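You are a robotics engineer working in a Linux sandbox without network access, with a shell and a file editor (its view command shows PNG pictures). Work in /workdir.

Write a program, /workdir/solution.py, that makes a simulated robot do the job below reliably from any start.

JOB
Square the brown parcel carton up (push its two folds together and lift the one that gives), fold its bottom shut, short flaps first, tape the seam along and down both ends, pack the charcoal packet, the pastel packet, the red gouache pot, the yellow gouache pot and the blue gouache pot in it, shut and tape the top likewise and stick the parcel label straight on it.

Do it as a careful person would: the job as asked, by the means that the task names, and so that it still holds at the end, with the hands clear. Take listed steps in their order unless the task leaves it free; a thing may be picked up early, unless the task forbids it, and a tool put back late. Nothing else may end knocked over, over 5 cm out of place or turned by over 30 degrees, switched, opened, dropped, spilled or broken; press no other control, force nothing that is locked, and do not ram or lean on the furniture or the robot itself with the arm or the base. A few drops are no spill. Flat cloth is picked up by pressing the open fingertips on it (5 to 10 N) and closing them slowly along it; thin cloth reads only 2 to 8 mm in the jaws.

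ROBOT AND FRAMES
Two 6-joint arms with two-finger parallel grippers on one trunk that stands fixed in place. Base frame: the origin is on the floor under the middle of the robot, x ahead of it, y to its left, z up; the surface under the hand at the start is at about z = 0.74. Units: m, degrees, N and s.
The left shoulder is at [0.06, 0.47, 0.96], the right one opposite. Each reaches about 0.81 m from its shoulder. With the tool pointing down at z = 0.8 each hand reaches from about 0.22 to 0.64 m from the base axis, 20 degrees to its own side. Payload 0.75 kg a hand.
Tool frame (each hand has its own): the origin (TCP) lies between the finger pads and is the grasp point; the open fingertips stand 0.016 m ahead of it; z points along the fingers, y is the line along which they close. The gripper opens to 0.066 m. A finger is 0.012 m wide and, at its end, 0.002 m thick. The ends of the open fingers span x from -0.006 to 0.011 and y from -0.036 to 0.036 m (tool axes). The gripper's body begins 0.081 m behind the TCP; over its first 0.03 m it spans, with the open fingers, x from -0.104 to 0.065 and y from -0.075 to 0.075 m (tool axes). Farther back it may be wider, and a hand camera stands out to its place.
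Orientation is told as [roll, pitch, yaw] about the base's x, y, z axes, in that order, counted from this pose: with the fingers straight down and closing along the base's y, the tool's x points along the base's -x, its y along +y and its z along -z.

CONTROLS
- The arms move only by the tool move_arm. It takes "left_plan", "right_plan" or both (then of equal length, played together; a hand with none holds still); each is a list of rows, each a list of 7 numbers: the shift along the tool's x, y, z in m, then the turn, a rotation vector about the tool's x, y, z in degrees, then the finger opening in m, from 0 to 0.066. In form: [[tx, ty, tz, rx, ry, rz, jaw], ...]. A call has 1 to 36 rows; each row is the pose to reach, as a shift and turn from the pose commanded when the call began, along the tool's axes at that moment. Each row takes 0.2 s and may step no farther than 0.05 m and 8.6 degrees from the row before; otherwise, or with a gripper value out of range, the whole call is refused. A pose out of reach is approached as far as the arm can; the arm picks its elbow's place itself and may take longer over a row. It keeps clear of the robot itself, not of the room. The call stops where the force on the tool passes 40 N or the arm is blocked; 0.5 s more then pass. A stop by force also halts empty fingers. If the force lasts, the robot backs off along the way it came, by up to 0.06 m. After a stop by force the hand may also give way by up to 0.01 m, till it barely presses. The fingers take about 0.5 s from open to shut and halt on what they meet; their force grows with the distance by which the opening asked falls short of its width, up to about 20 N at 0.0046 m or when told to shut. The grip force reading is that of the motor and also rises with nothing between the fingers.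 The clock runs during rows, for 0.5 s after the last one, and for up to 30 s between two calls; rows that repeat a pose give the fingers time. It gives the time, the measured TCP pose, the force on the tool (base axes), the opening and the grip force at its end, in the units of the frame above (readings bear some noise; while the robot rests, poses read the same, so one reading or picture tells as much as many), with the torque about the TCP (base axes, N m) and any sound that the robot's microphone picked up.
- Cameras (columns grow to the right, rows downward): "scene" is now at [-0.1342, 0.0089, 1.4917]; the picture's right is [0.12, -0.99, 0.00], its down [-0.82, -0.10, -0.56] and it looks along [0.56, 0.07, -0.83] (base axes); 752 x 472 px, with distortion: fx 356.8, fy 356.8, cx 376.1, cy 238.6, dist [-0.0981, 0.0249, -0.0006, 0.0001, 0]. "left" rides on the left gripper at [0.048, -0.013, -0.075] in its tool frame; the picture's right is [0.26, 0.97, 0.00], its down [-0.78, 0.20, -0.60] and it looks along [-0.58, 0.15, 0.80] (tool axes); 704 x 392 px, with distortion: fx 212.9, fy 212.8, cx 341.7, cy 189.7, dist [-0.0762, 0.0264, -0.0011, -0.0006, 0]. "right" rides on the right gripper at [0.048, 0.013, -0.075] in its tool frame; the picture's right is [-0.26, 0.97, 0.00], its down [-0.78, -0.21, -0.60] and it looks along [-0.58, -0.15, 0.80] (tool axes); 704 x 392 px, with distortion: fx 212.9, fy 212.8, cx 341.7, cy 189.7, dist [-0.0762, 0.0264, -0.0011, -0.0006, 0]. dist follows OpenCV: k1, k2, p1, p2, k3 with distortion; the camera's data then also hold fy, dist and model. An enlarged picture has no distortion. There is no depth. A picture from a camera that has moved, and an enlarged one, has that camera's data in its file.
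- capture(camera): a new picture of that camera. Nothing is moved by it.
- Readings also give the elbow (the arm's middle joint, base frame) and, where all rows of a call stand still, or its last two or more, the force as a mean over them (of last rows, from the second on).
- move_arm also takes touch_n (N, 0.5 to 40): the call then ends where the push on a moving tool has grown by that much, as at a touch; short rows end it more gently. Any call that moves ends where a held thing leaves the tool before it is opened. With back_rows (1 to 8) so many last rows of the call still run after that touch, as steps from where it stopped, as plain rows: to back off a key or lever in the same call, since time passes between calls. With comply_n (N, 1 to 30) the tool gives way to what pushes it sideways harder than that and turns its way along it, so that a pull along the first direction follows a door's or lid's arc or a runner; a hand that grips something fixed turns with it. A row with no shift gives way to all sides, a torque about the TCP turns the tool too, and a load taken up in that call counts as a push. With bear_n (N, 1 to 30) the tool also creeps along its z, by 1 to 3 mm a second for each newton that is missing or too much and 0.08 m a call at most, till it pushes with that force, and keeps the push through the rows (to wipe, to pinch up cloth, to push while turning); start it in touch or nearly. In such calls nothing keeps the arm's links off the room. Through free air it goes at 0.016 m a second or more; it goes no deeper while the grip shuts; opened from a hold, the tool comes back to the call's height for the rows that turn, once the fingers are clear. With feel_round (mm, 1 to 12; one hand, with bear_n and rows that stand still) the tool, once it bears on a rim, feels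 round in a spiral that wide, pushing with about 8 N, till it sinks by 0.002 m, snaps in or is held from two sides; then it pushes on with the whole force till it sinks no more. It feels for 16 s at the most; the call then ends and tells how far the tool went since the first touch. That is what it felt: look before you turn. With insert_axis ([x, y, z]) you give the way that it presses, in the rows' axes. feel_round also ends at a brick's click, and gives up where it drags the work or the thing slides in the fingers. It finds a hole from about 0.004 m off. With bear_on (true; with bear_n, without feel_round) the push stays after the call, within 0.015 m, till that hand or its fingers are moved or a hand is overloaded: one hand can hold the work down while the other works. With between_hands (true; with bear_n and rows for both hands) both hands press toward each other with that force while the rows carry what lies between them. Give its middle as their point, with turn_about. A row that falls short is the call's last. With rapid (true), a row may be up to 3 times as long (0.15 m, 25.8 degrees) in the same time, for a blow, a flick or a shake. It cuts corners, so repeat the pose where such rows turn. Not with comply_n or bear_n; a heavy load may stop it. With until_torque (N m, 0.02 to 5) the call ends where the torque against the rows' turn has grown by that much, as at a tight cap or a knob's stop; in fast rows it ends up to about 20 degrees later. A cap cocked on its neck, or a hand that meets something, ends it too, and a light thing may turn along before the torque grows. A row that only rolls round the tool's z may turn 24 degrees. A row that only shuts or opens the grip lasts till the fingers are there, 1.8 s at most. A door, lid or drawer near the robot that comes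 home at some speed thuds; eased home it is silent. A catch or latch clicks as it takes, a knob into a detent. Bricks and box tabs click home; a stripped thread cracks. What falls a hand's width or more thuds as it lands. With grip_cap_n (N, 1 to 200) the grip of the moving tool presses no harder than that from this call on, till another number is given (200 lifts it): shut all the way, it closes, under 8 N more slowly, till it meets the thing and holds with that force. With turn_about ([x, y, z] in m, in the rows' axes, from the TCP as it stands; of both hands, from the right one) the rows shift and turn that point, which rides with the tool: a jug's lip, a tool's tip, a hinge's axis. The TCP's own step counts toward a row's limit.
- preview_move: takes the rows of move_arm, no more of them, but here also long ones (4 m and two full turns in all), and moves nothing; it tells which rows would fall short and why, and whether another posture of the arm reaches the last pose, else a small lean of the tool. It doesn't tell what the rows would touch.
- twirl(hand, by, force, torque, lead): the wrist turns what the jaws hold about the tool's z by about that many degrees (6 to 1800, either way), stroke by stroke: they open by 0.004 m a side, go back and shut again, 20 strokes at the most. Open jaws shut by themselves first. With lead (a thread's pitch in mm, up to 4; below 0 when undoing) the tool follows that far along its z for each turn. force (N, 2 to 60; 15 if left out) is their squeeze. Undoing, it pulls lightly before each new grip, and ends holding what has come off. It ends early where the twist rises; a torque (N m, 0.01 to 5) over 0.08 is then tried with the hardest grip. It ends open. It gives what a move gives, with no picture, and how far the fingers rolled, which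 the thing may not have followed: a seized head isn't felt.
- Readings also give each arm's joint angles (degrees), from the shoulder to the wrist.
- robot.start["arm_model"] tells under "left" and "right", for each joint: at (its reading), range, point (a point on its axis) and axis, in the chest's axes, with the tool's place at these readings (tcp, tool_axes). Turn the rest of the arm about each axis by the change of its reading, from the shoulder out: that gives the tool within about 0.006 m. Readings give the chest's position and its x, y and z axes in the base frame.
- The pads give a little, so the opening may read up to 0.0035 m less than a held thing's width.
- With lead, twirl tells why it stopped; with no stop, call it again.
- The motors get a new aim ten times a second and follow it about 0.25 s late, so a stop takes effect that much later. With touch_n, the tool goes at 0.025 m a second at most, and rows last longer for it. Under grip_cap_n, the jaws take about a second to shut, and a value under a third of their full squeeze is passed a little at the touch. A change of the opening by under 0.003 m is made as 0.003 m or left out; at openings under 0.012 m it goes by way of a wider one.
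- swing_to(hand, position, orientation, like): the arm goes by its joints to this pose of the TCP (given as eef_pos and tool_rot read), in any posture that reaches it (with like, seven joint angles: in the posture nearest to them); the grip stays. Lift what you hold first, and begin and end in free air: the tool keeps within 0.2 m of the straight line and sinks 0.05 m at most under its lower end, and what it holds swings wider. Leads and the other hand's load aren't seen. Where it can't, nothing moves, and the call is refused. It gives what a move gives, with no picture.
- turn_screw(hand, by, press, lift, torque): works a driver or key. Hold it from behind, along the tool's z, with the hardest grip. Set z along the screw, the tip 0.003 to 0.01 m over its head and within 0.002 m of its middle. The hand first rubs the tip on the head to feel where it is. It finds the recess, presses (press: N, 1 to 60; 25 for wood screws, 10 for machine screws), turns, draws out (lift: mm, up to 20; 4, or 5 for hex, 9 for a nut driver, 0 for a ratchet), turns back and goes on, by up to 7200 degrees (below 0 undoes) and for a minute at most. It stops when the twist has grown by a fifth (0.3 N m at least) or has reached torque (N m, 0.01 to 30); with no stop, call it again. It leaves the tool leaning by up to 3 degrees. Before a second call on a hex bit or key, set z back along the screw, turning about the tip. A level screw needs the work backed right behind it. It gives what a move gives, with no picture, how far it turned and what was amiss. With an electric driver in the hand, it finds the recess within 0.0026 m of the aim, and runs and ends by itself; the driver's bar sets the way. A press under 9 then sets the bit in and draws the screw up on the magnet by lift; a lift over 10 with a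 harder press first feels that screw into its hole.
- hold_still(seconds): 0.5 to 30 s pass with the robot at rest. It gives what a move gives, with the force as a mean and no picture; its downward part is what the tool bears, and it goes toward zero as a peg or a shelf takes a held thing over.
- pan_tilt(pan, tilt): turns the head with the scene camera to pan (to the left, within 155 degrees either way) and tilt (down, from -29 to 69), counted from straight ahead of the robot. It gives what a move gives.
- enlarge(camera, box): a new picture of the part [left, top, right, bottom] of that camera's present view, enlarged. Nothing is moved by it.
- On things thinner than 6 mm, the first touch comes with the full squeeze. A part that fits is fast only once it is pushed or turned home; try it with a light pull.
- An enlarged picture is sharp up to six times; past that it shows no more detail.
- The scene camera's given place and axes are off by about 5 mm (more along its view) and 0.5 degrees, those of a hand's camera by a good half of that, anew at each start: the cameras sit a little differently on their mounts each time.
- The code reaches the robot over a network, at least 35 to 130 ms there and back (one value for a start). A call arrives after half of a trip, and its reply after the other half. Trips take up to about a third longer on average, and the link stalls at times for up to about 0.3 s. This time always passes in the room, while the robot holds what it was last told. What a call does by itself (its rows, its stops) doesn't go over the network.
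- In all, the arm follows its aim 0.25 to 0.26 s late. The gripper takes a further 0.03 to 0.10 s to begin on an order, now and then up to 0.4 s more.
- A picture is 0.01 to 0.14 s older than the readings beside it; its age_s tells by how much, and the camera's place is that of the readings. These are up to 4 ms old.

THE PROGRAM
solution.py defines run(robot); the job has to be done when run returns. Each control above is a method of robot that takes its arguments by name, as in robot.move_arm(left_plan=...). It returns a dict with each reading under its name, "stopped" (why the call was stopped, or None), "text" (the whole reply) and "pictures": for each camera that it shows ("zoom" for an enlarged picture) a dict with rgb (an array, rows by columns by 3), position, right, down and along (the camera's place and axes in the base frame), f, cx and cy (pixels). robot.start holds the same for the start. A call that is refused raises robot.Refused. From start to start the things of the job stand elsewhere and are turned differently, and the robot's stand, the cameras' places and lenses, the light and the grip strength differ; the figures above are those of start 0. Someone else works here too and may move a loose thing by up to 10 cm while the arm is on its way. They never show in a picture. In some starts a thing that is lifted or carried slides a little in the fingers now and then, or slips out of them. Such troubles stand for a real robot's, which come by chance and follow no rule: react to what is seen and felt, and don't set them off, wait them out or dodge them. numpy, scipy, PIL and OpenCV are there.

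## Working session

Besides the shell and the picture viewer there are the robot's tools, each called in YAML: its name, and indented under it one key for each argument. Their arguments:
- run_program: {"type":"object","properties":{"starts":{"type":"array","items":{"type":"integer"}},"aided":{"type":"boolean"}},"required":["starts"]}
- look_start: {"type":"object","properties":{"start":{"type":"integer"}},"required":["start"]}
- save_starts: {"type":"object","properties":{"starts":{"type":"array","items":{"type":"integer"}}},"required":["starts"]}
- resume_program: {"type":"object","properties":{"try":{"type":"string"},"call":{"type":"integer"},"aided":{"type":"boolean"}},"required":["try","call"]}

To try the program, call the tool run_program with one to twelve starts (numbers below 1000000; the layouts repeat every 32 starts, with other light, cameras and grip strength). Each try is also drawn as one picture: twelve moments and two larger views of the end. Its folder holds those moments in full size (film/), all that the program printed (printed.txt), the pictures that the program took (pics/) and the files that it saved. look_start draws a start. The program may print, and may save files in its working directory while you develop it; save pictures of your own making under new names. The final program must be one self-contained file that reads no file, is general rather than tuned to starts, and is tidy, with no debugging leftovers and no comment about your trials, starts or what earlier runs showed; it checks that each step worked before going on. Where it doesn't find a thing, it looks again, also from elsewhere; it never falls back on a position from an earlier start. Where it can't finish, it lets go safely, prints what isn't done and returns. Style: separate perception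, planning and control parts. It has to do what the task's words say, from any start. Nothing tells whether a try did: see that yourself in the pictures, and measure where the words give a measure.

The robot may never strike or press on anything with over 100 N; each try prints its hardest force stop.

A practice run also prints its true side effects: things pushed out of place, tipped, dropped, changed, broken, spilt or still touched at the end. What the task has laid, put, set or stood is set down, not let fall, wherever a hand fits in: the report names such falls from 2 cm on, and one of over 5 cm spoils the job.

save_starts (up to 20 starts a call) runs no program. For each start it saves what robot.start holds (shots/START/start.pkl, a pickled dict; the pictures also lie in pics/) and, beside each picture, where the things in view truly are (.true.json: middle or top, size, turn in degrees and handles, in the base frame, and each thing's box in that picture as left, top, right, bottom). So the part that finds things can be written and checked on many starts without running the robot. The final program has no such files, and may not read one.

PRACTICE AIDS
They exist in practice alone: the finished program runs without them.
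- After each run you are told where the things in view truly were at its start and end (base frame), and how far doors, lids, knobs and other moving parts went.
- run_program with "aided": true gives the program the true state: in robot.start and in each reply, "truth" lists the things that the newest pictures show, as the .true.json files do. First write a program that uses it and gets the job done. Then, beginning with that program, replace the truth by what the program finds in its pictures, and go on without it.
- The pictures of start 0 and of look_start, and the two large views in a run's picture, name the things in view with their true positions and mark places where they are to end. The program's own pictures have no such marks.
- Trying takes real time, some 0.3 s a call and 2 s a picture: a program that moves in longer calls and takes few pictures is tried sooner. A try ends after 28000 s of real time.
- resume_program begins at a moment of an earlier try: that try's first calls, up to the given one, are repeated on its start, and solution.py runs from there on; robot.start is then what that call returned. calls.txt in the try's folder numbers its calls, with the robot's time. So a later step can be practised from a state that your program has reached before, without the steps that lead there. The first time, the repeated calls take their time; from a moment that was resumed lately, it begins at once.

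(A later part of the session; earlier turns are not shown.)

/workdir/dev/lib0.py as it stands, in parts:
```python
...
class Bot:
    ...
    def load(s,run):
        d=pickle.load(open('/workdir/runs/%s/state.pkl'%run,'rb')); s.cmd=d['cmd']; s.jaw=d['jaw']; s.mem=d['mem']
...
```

```bash
cd /workdir; python3 - <<'E'
import pickle,glob,collections
for d in sorted(glob.glob('runs/059*')):
    rows=pickle.load(open(d+'/log.pkl','rb')); base=set(rows[60][3])|set(rows[61][3]); K=collections.defaultdict(list)
    for r in rows:
        for k in r[3]:
            if not any(s in k for s in('eef_pos','tool_rot','wrist_','grip_','joint','elbow','chest','head','truth','mean force','stopped','heard')) and k!='t': K[k].append((r[0],r[3][k]))
    for k,v in K.items(): print(d[-6:],k,len(v),str(v)[:330])
E
```

```text
start0 taken 1 [(7, '')]
start0 2.69 times; it has an f, cx and cy of its own 1 [(8, '')]
start0 6.96 times; it has an f, cx and cy of its own 2 [(10, ''), (27, '')]
start0 4.67 times; it has an f, cx and cy of its own 1 [(12, '')]
start0 5.62 times; it has an f, cx and cy of its own 2 [(14, ''), (31, '')]
start0 5.56 times; it has an f, cx and cy of its own 1 [(16, '')]
start0 6.45 times; it has an f, cx and cy of its own 2 [(18, ''), (35, '')]
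start0 6.18 times; it has an f, cx and cy of its own 1 [(20, '')]
start0 6.23 times; it has an f, cx and cy of its own 1 [(22, '')]
start0 5.60 times; it has an f, cx and cy of its own 1 [(24, '')]
start0 4.69 times; it has an f, cx and cy of its own 1 [(29, '')]
start0 5.55 times; it has an f, cx and cy of its own 1 [(33, '')]
start0 6.13 times; it has an f, cx and cy of its own 1 [(37, '')]
start0 6.27 times; it has an f, cx and cy of its own 1 [(39, '')]
start0 5.58 times; it has an f, cx and cy of its own 1 [(41, '')]
start0 1.98 times; it has an f, cx and cy of its own 1 [(43, '')]
start0 1.79 times; it has an f, cx and cy of its own 2 [(44, ''), (57, '')]
start0 2.41 times; it has an f, cx and cy of its own 1 [(47, '')]
start0 2.37 times; it has an f, cx and cy of its own 5 [(54, ''), (185, ''), (198, ''), (489, ''), (502, '')]
start0 1.40 times; it has an f, cx and cy of its own 1 [(56, '')]
start0 1.65 times; it has an f, cx and cy of its own 1 [(60, '')]
start0 1.59 times; it has an f, cx and cy of its own 1 [(64, '')]
start0 2.02 times; it has an f, cx and cy of its own 2 [(68, ''), (372, '')]
start0 1.86 times; it has an f, cx and cy of its own 5 [(93, ''), (121, ''), (145, ''), (151, ''), (160, '')]
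start0 1.93 times; it has an f, cx and cy of its own 1 [(97, '')]
start0 1.94 times; it has an f, cx and cy of its own 1 [(125, '')]
start0 1.87 times; it has an f, cx and cy of its own 1 [(144, '')]
start0 1.63 times; it has an f, cx and cy of its own 7 [(161, ''), (165, ''), (171, ''), (175, ''), (184, ''), (189, ''), (195, '')]
start0 2.73 times; it has an f, cx and cy of its own 1 [(204, '')]
start0 2.79 times; it has an f, cx and cy of its own 2 [(268, ''), (300, '')]
start0 2.70 times; it has an f, cx and cy of its own 1 [(269, '')]
start0 left hand out of reach, approached as far as the arm can 1 [(309, "row 1 (row 1: the arm can't take that pose from this posture; short by 0.0 m and 4.0 degrees)")]
start0 1.62 times; it has an f, cx and cy of its own 1 [(312, '')]
start0 1.61 times; it has an f, cx and cy of its own 1 [(316, '')]
start0 1.69 times; it has an f, cx and cy of its own 3 [(325, ''), (330, ''), (340, '')]
start0 1.88 times; it has an f, cx and cy of its own 3 [(341, ''), (347, ''), (356, '')]
start0 1.81 times; it has an f, cx and cy of its own 10 [(357, ''), (361, ''), (366, ''), (367, ''), (385, ''), (405, ''), (426, ''), (488, ''), (493, ''), (499, '')]
start0 2.29 times; it has an f, cx and cy of its own 2 [(368, ''), (389, '')]
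start0 2.48 times; it has an f, cx and cy of its own 12 [(369, ''), (370, ''), (371, ''), (386, ''), (387, ''), (388, ''), (406, ''), (407, ''), (408, ''), (427, ''), (428, ''), (446, '')]
start0 2.77 times; it has an f, cx and cy of its own 1 [(375, '')]
start0 3.46 times; it has an f, cx and cy of its own 1 [(392, '')]
start0 4.13 times; it has an f, cx and cy of its own 1 [(411, '')]
start0 4.32 times; it has an f, cx and cy of its own 1 [(431, '')]
start0 1.82 times; it has an f, cx and cy of its own 5 [(445, ''), (463, ''), (467, ''), (473, ''), (479, '')]
start0 4.11 times; it has an f, cx and cy of its own 1 [(449, '')]
start0 3.02 times; it has an f, cx and cy of its own 1 [(508, '')]
start0 3.11 times; it has an f, cx and cy of its own 1 [(570, '')]
start1 taken 1 [(7, '')]
start1 2.65 times; it has an f, cx and cy of its own 1 [(8, '')]
start1 6.85 times; it has an f, cx and cy of its own 1 [(10, '')]
start1 4.64 times; it has an f, cx and cy of its own 2 [(12, ''), (29, '')]
start1 5.55 times; it has an f, cx and cy of its own 2 [(14, ''), (31, '')]
start1 5.49 times; it has an f, cx and cy of its own 1 [(16, '')]
start1 6.36 times; it has an f, cx and cy of its own 1 [(18, '')]
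start1 6.08 times; it has an f, cx and cy of its own 2 [(20, ''), (37, '')]
start1 6.15 times; it has an f, cx and cy of its own 2 [(22, ''), (39, '')]
start1 5.50 times; it has an f, cx and cy of its own 2 [(24, ''), (33, '')]
start1 6.86 times; it has an f, cx and cy of its own 1 [(27, '')]
start1 6.45 times; it has an f, cx and cy of its own 1 [(35, '')]
start1 5.54 times; it has an f, cx and cy of its own 1 [(41, '')]
start1 1.96 times; it has an f, cx and cy of its own 1 [(43, '')]
start1 1.77 times; it has an f, cx and cy of its own 2 [(44, ''), (57, '')]
start1 2.41 times; it has an f, cx and cy of its own 1 [(47, '')]
start1 2.34 times; it has an f, cx and cy of its own 2 [(54, ''), (151, '')]
start1 1.39 times; it has an f, cx and cy of its own 1 [(56, '')]
start1 1.69 times; it has an f, cx and cy of its own 1 [(60, '')]
start1 1.58 times; it has an f, cx and cy of its own 1 [(64, '')]
start1 2.01 times; it has an f, cx and cy of its own 1 [(68, '')]
start1 1.85 times; it has an f, cx and cy of its own 4 [(97, ''), (98, ''), (104, ''), (113, '')]
start1 1.61 times; it has an f, cx and cy of its own 7 [(114, ''), (118, ''), (124, ''), (128, ''), (142, ''), (148, ''), (218, '')]
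start1 1.60 times; it has an f, cx and cy of its own 1 [(137, '')]
start1 2.35 times; it has an f, cx and cy of its own 2 [(138, ''), (408, '')]
start1 2.67 times; it has an f, cx and cy of its own 1 [(157, '')]
start1 2.75 times; it has an f, cx and cy of its own 1 [(206, '')]
start1 left hand out of reach, approached as far as the arm can 1 [(215, "row 1 (row 1: the arm can't take that pose from this posture; short by 0.0 m and 3.0 degrees)")]
start1 1.59 times; it has an f, cx and cy of its own 1 [(222, '')]
start1 1.67 times; it has an f, cx and cy of its own 4 [(231, ''), (237, ''), (247, ''), (368, '')]
start1 1.86 times; it has an f, cx and cy of its own 3 [(248, ''), (254, ''), (263, '')]
start1 1.78 times; it has an f, cx and cy of its own 3 [(264, ''), (268, ''), (273, '')]
start1 1.79 times; it has an f, cx and cy of its own 11 [(274, ''), (293, ''), (311, ''), (330, ''), (349, ''), (366, ''), (373, ''), (379, ''), (394, ''), (399, ''), (405, '')]
start1 2.26 times; it has an f, cx and cy of its own 2 [(275, ''), (297, '')]
start1 2.44 times; it has an f, cx and cy of its own 13 [(276, ''), (277, ''), (278, ''), (294, ''), (295, ''), (296, ''), (312, ''), (313, ''), (314, ''), (331, ''), (332, ''), (350, ''), (367, '')]
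start1 2.00 times; it has an f, cx and cy of its own 1 [(279, '')]
start1 2.85 times; it has an f, cx and cy of its own 1 [(282, '')]
start1 3.60 times; it has an f, cx and cy of its own 1 [(300, '')]
start1 4.39 times; it has an f, cx and cy of its own 1 [(317, '')]
start1 4.51 times; it has an f, cx and cy of its own 1 [(335, '')]
start1 4.29 times; it has an f, cx and cy of its own 1 [(353, '')]
start1 1.80 times; it has an f, cx and cy of its own 2 [(369, ''), (385, '')]
start1 2.36 times; it has an f, cx and cy of its own 1 [(395, '')]
start1 3.04 times; it has an f, cx and cy of its own 1 [(414, '')]
start1 3.12 times; it has an f, cx and cy of its own 1 [(467, '')]
start2 taken 1 [(7, '')]
start2 2.69 times; it has an f, cx and cy of its own 1 [(8, '')]
start2 6.96 times; it has an f, cx and cy of its own 2 [(10, ''), (27, '')]
start2 4.69 times; it has an f, cx and cy of its own 2 [(12, ''), (29, '')]
start2 5.61 times; it has an f, cx and cy of its own 1 [(14, '')]
start2 5.56 times; it has an f, cx and cy of its own 1 [(16, '')]
start2 6.52 times; it has an f, cx and cy of its own 2 [(18, ''), (35, '')]
start2 6.10 times; it has an f, cx and cy of its own 1 [(20, '')]
start2 6.22 times; it has an f, cx and cy of its own 2 [(22, ''), (39, '')]
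start2 5.60 times; it has an f, cx and cy of its own 1 [(24, '')]
start2 5.62 times; it has an f, cx and cy of its own 1 [(31, '')]
start2 5.55 times; it has an f, cx and cy of its own 1 [(33, '')]
start2 6.17 times; it has an f, cx and cy of its own 1 [(37, '')]
start2 5.58 times; it has an f, cx and cy of its own 1 [(41, '')]
start2 1.98 times; it has an f, cx and cy of its own 1 [(43, '')]
start2 1.79 times; it has an f, cx and cy of its own 3 [(44, ''), (57, ''), (101, '')]
start2 2.49 times; it has an f, cx and cy of its own 1 [(47, '')]
start2 2.38 times; it has an f, cx and cy of its own 4 [(54, ''), (172, ''), (185, ''), (286, '')]
start2 1.41 times; it has an f, cx and cy of its own 2 [(56, ''), (100, '')]
start2 1.68 times; it has an f, cx and cy of its own 1 [(60, '')]
start2 1.61 times; it has an f, cx and cy of its own 1 [(64, '')]
start2 2.04 times; it has an f, cx and cy of its own 1 [(68, '')]
start2 1.88 times; it has an f, cx and cy of its own 5 [(98, ''), (131, ''), (132, ''), (138, ''), (147, '')]
start2 2.05 times; it has an f, cx and cy of its own 1 [(105, '')]
start2 1.63 times; it has an f, cx and cy of its own 11 [(148, ''), (162, ''), (171, ''), (259, ''), (263, ''), (272, ''), (285, ''), (300, ''), (305, ''), (311, ''), (399, '')]
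start2 1.64 times; it has an f, cx and cy of its own 12 [(152, ''), (158, ''), (176, ''), (182, ''), (258, ''), (290, ''), (299, ''), (385, ''), (386, ''), (390, ''), (404, ''), (410, '')]
start2 2.72 times; it has an f, cx and cy of its own 1 [(191, '')]
start2 stops so far 248 [(193, '1, the hardest at 40 N'), (194, '1, the hardest at 40 N'), (195, '1, the hardest at 40 N'), (196, '1, the hardest at 40 N'), (197, '1, the hardest at 40 N'), (198, '1, the hardest at 40 N'), (199, '1, the hardest at 40 N'), (200, '1, the hardest at 40 N'), (201, '1, the hardest at 40 N'), (202, '1, the hardest at 40 N'),
start2 2.80 times; it has an f, cx and cy of its own 4 [(216, ''), (226, ''), (236, ''), (246, '')]
start2 2.65 times; it has an f, cx and cy of its own 4 [(217, ''), (227, ''), (237, ''), (364, '')]
start2 1.62 times; it has an f, cx and cy of its own 1 [(276, '')]
start2 2.36 times; it has an f, cx and cy of its own 4 [(301, ''), (314, ''), (400, ''), (413, '')]
start2 2.62 times; it has an f, cx and cy of its own 1 [(320, '')]
start2 2.82 times; it has an f, cx and cy of its own 8 [(343, ''), (353, ''), (363, ''), (373, ''), (443, ''), (453, ''), (463, ''), (474, '')]
start2 2.66 times; it has an f, cx and cy of its own 2 [(344, ''), (354, '')]
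start2 2.64 times; it has an f, cx and cy of its own 1 [(419, '')]
start2 2.63 times; it has an f, cx and cy of its own 2 [(444, ''), (454, '')]
start2 2.59 times; it has an f, cx and cy of its own 1 [(464, '')]
start6 taken 1 [(7, '')]
start6 2.95 times; it has an f, cx and cy of its own 1 [(8, '')]
start6 7.63 times; it has an f, cx and cy of its own 1 [(10, '')]
start6 5.15 times; it has an f, cx and cy of its own 1 [(12, '')]
start6 6.20 times; it has an f, cx and cy of its own 2 [(14, ''), (31, '')]
start6 6.06 times; it has an f, cx and cy of its own 1 [(16, '')]
start6 7.15 times; it has an f, cx and cy of its own 1 [(18, '')]
start6 6.75 times; it has an f, cx and cy of its own 1 [(20, '')]
start6 6.84 times; it has an f, cx and cy of its own 1 [(22, '')]
start6 6.19 times; it has an f, cx and cy of its own 1 [(24, '')]
start6 7.65 times; it has an f, cx and cy of its own 1 [(27, '')]
start6 5.10 times; it has an f, cx and cy of its own 1 [(29, '')]
start6 6.14 times; it has an f, cx and cy of its own 1 [(33, '')]
start6 7.14 times; it has an f, cx and cy of its own 1 [(35, '')]
start6 6.72 times; it has an f, cx and cy of its own 1 [(37, '')]
start6 6.86 times; it has an f, cx and cy of its own 1 [(39, '')]
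start6 6.12 times; it has an f, cx and cy of its own 1 [(41, '')]
start6 2.18 times; it has an f, cx and cy of its own 1 [(43, '')]
start6 1.96 times; it has an f, cx and cy of its own 2 [(44, ''), (57, '')]
start6 2.64 times; it has an f, cx and cy of its own 1 [(47, '')]
start6 2.60 times; it has an f, cx and cy of its own 4 [(54, ''), (142, ''), (155, ''), (393, '')]
start6 1.55 times; it has an f, cx and cy of its own 1 [(56, '')]
start6 1.89 times; it has an f, cx and cy of its own 1 [(60, '')]
start6 1.76 times; it has an f, cx and cy of its own 2 [(64, ''), (71, '')]
start6 1.98 times; it has an f, cx and cy of its own 15 [(67, ''), (640, ''), (644, ''), (649, ''), (650, ''), (671, ''), (690, ''), (703, ''), (727, ''), (747, ''), (765, ''), (769, ''), (775, ''), (781, ''), (790, '')]
start6 2.24 times; it has an f, cx and cy of its own 1 [(75, '')]
start6 2.05 times; it has an f, cx and cy of its own 1 [(101, '')]
start6 2.06 times; it has an f, cx and cy of its own 5 [(102, ''), (108, ''), (117, ''), (630, ''), (639, '')]
start6 1.79 times; it has an f, cx and cy of its own 11 [(118, ''), (122, ''), (128, ''), (132, ''), (141, ''), (146, ''), (152, ''), (378, ''), (392, ''), (397, ''), (403, '')]
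start6 2.94 times; it has an f, cx and cy of its own 1 [(161, '')]
start6 3.07 times; it has an f, cx and cy of its own 4 [(239, ''), (290, ''), (336, ''), (366, '')]
start6 2.97 times; it has an f, cx and cy of its own 1 [(240, '')]
start6 2.91 times; it has an f, cx and cy of its own 1 [(291, '')]
start6 2.87 times; it has an f, cx and cy of its own 1 [(337, '')]
start6 left hand out of reach, approached as far as the arm can 3 [(375, "row 1 (row 1: the arm can't take that pose from this posture; short by 0.0 m and 3.0 degrees)"), (698, "row 5 (row 5: the arm would meet the robot's body; short by 0.01 m and 0.0 degrees)"), (711, "row 4 (row 4: the arm would meet the robot's body; short by 0.005 m and 0.0 degrees)")]
start6 1.81 times; it has an f, cx and cy of its own 2 [(379, ''), (383, '')]
start6 2.72 times; it has an f, cx and cy of its own 17 [(406, ''), (652, ''), (653, ''), (654, ''), (672, ''), (673, ''), (674, ''), (691, ''), (692, ''), (693, ''), (704, ''), (705, ''), (706, ''), (728, ''), (729, ''), (748, ''), (791, '')]
start6 2.92 times; it has an f, cx and cy of its own 2 [(412, ''), (488, '')]
start6 3.09 times; it has an f, cx and cy of its own 4 [(487, ''), (540, ''), (564, ''), (583, '')]
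start6 2.88 times; it has an f, cx and cy of its own 1 [(541, '')]
start6 2.82 times; it has an f, cx and cy of its own 1 [(565, '')]
start6 1.80 times; it has an f, cx and cy of its own 1 [(595, '')]
start6 1.78 times; it has an f, cx and cy of its own 1 [(599, '')]
start6 1.85 times; it has an f, cx and cy of its own 1 [(608, '')]
start6 1.86 times; it has an f, cx and cy of its own 2 [(613, ''), (623, '')]
start6 2.07 times; it has an f, cx and cy of its own 1 [(624, '')]
start6 2.52 times; it has an f, cx and cy of its own 2 [(651, ''), (675, '')]
start6 2.23 times; it has an f, cx and cy of its own 1 [(655, '')]
start6 3.52 times; it has an f, cx and cy of its own 1 [(658, '')]
start6 4.00 times; it has an f, cx and cy of its own 2 [(678, ''), (732, '')]
start6 4.10 times; it has an f, cx and cy of its own 2 [(696, ''), (709, '')]
start6 4.28 times; it has an f, cx and cy of its own 1 [(751, '')]
start6 1.99 times; it has an f, cx and cy of its own 2 [(795, ''), (804, '')]
start6 2.04 times; it has an f, cx and cy of its own 1 [(805, '')]
start6 2.03 times; it has an f, cx and cy of its own 4 [(811, ''), (812, ''), (818, ''), (819, '')]
start7 taken 1 [(7, '')]
start7 2.79 times; it has an f, cx and cy of its own 1 [(8, '')]
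start7 7.29 times; it has an f, cx and cy of its own 1 [(10, '')]
start7 4.88 times; it has an f, cx and cy of its own 2 [(12, ''), (29, '')]
start7 5.85 times; it has an f, cx and cy of its own 1 [(14, '')]
start7 5.82 times; it has an f, cx and cy of its own 2 [(16, ''), (33, '')]
start7 6.76 times; it has an f, cx and cy of its own 1 [(18, '')]
start7 6.35 times; it has an f, cx and cy of its own 1 [(20, '')]
start7 6.54 times; it has an f, cx and cy of its own 1 [(22, '')]
start7 5.81 times; it has an f, cx and cy of its own 1 [(24, '')]
start7 7.23 times; it has an f, cx and cy of its own 1 [(27, '')]
start7 5.86 times; it has an f, cx and cy of its own 1 [(31, '')]
start7 6.73 times; it has an f, cx and cy of its own 1 [(35, '')]
start7 6.44 times; it has an f, cx and cy of its own 1 [(37, '')]
start7 6.48 times; it has an f, cx and cy of its own 1 [(39, '')]
start7 5.89 times; it has an f, cx and cy of its own 1 [(41, '')]
start7 2.07 times; it has an f, cx and cy of its own 1 [(43, '')]
start7 1.86 times; it has an f, cx and cy of its own 2 [(44, ''), (57, '')]
start7 2.52 times; it has an f, cx and cy of its own 1 [(47, '')]
start7 2.47 times; it has an f, cx and cy of its own 4 [(54, ''), (136, ''), (149, ''), (323, '')]
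start7 1.46 times; it has an f, cx and cy of its own 1 [(56, '')]
start7 1.71 times; it has an f, cx and cy of its own 1 [(60, '')]
start7 1.67 times; it has an f, cx and cy of its own 1 [(64, '')]
start7 2.13 times; it has an f, cx and cy of its own 1 [(68, '')]
start7 1.96 times; it has an f, cx and cy of its own 6 [(95, ''), (102, ''), (111, ''), (432, ''), (438, ''), (447, '')]
start7 1.95 times; it has an f, cx and cy of its own 1 [(96, '')]
start7 1.70 times; it has an f, cx and cy of its own 5 [(112, ''), (116, ''), (122, ''), (135, ''), (322, '')]
start7 1.69 times; it has an f, cx and cy of its own 5 [(126, ''), (140, ''), (146, ''), (327, ''), (333, '')]
start7 2.83 times; it has an f, cx and cy of its own 1 [(155, '')]
start7 2.91 times; it has an f, cx and cy of its own 4 [(214, ''), (233, ''), (263, ''), (296, '')]
start7 2.81 times; it has an f, cx and cy of its own 1 [(215, '')]
start7 2.78 times; it has an f, cx and cy of its own 1 [(234, '')]
start7 2.76 times; it has an f, cx and cy of its own 1 [(264, '')]
start7 1.68 times; it has an f, cx and cy of its own 2 [(308, ''), (403, '')]
start7 1.66 times; it has an f, cx and cy of its own 2 [(309, ''), (407, '')]
start7 1.65 times; it has an f, cx and cy of its own 1 [(313, '')]
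start7 2.49 times; it has an f, cx and cy of its own 1 [(336, '')]
start7 2.77 times; it has an f, cx and cy of its own 1 [(342, '')]
start7 2.87 times; it has an f, cx and cy of its own 1 [(391, '')]
start7 1.76 times; it has an f, cx and cy of its own 1 [(416, '')]
start7 1.77 times; it has an f, cx and cy of its own 2 [(421, ''), (431, '')]
start7 1.88 times; it has an f, cx and cy of its own 11 [(448, ''), (452, ''), (457, ''), (458, ''), (476, ''), (495, ''), (516, ''), (534, ''), (551, ''), (555, ''), (561, '')]
start7 2.39 times; it has an f, cx and cy of its own 2 [(459, ''), (480, '')]
start7 2.58 times; it has an f, cx and cy of its own 12 [(460, ''), (461, ''), (462, ''), (477, ''), (478, ''), (479, ''), (496, ''), (497, ''), (498, ''), (517, ''), (518, ''), (535, '')]
start7 2.11 times; it has an f, cx and cy of its own 1 [(463, '')]
start7 2.97 times; it has an f, cx and cy of its own 1 [(466, '')]
start7 3.75 times; it has an f, cx and cy of its own 1 [(483, '')]
start7 4.57 times; it has an f, cx and cy of its own 1 [(501, '')]
start7 4.70 times; it has an f, cx and cy of its own 1 [(521, '')]
start7 4.46 times; it has an f, cx and cy of its own 1 [(538, '')]
start7 1.89 times; it has an f, cx and cy of its own 4 [(567, ''), (576, ''), (581, ''), (587, '')]
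start7 2.50 times; it has an f, cx and cy of its own 2 [(577, ''), (590, '')]
start7 3.15 times; it has an f, cx and cy of its own 1 [(596, '')]
start7 3.24 times; it has an f, cx and cy of its own 3 [(660, ''), (688, ''), (708, '')]
start7 3.13 times; it has an f, cx and cy of its own 1 [(661, '')]
start7 3.12 times; it has an f, cx and cy of its own 1 [(689, '')]
```

```bash
cd /workdir; wc -l dev/src/*.py dev/*.py
```

```text
   154 dev/src/a_base.py
   353 dev/src/b_control.py
   561 dev/src/c_view.py
   380 dev/src/d_plan.py
   524 dev/src/e_job.py
    30 dev/armfit.py
     6 dev/build.py
    40 dev/design.py
    16 dev/drift.py
    81 dev/dry.py
    19 dev/dry_patch.py
    54 dev/ds.py
     6 dev/ed.py
     8 dev/exp.py
    15 dev/exp_flip.py
    17 dev/fit1.py
    27 dev/fit2.py
    21 dev/lay.py
     8 dev/lg.py
    17 dev/lh.py
   152 dev/lib0.py
   158 dev/lib1.py
    19 dev/mont.py
    14 dev/ortho.py
   102 dev/overlay.py
    10 dev/rep.py
     9 dev/s1.py
    19 dev/t1.py
     5 dev/t2.py
    14 dev/t3.py
     9 dev/t4.py
    20 dev/t_things.py
    14 dev/tile.py
    52 dev/tips.py
    35 dev/tips2.py
  2969 total
```

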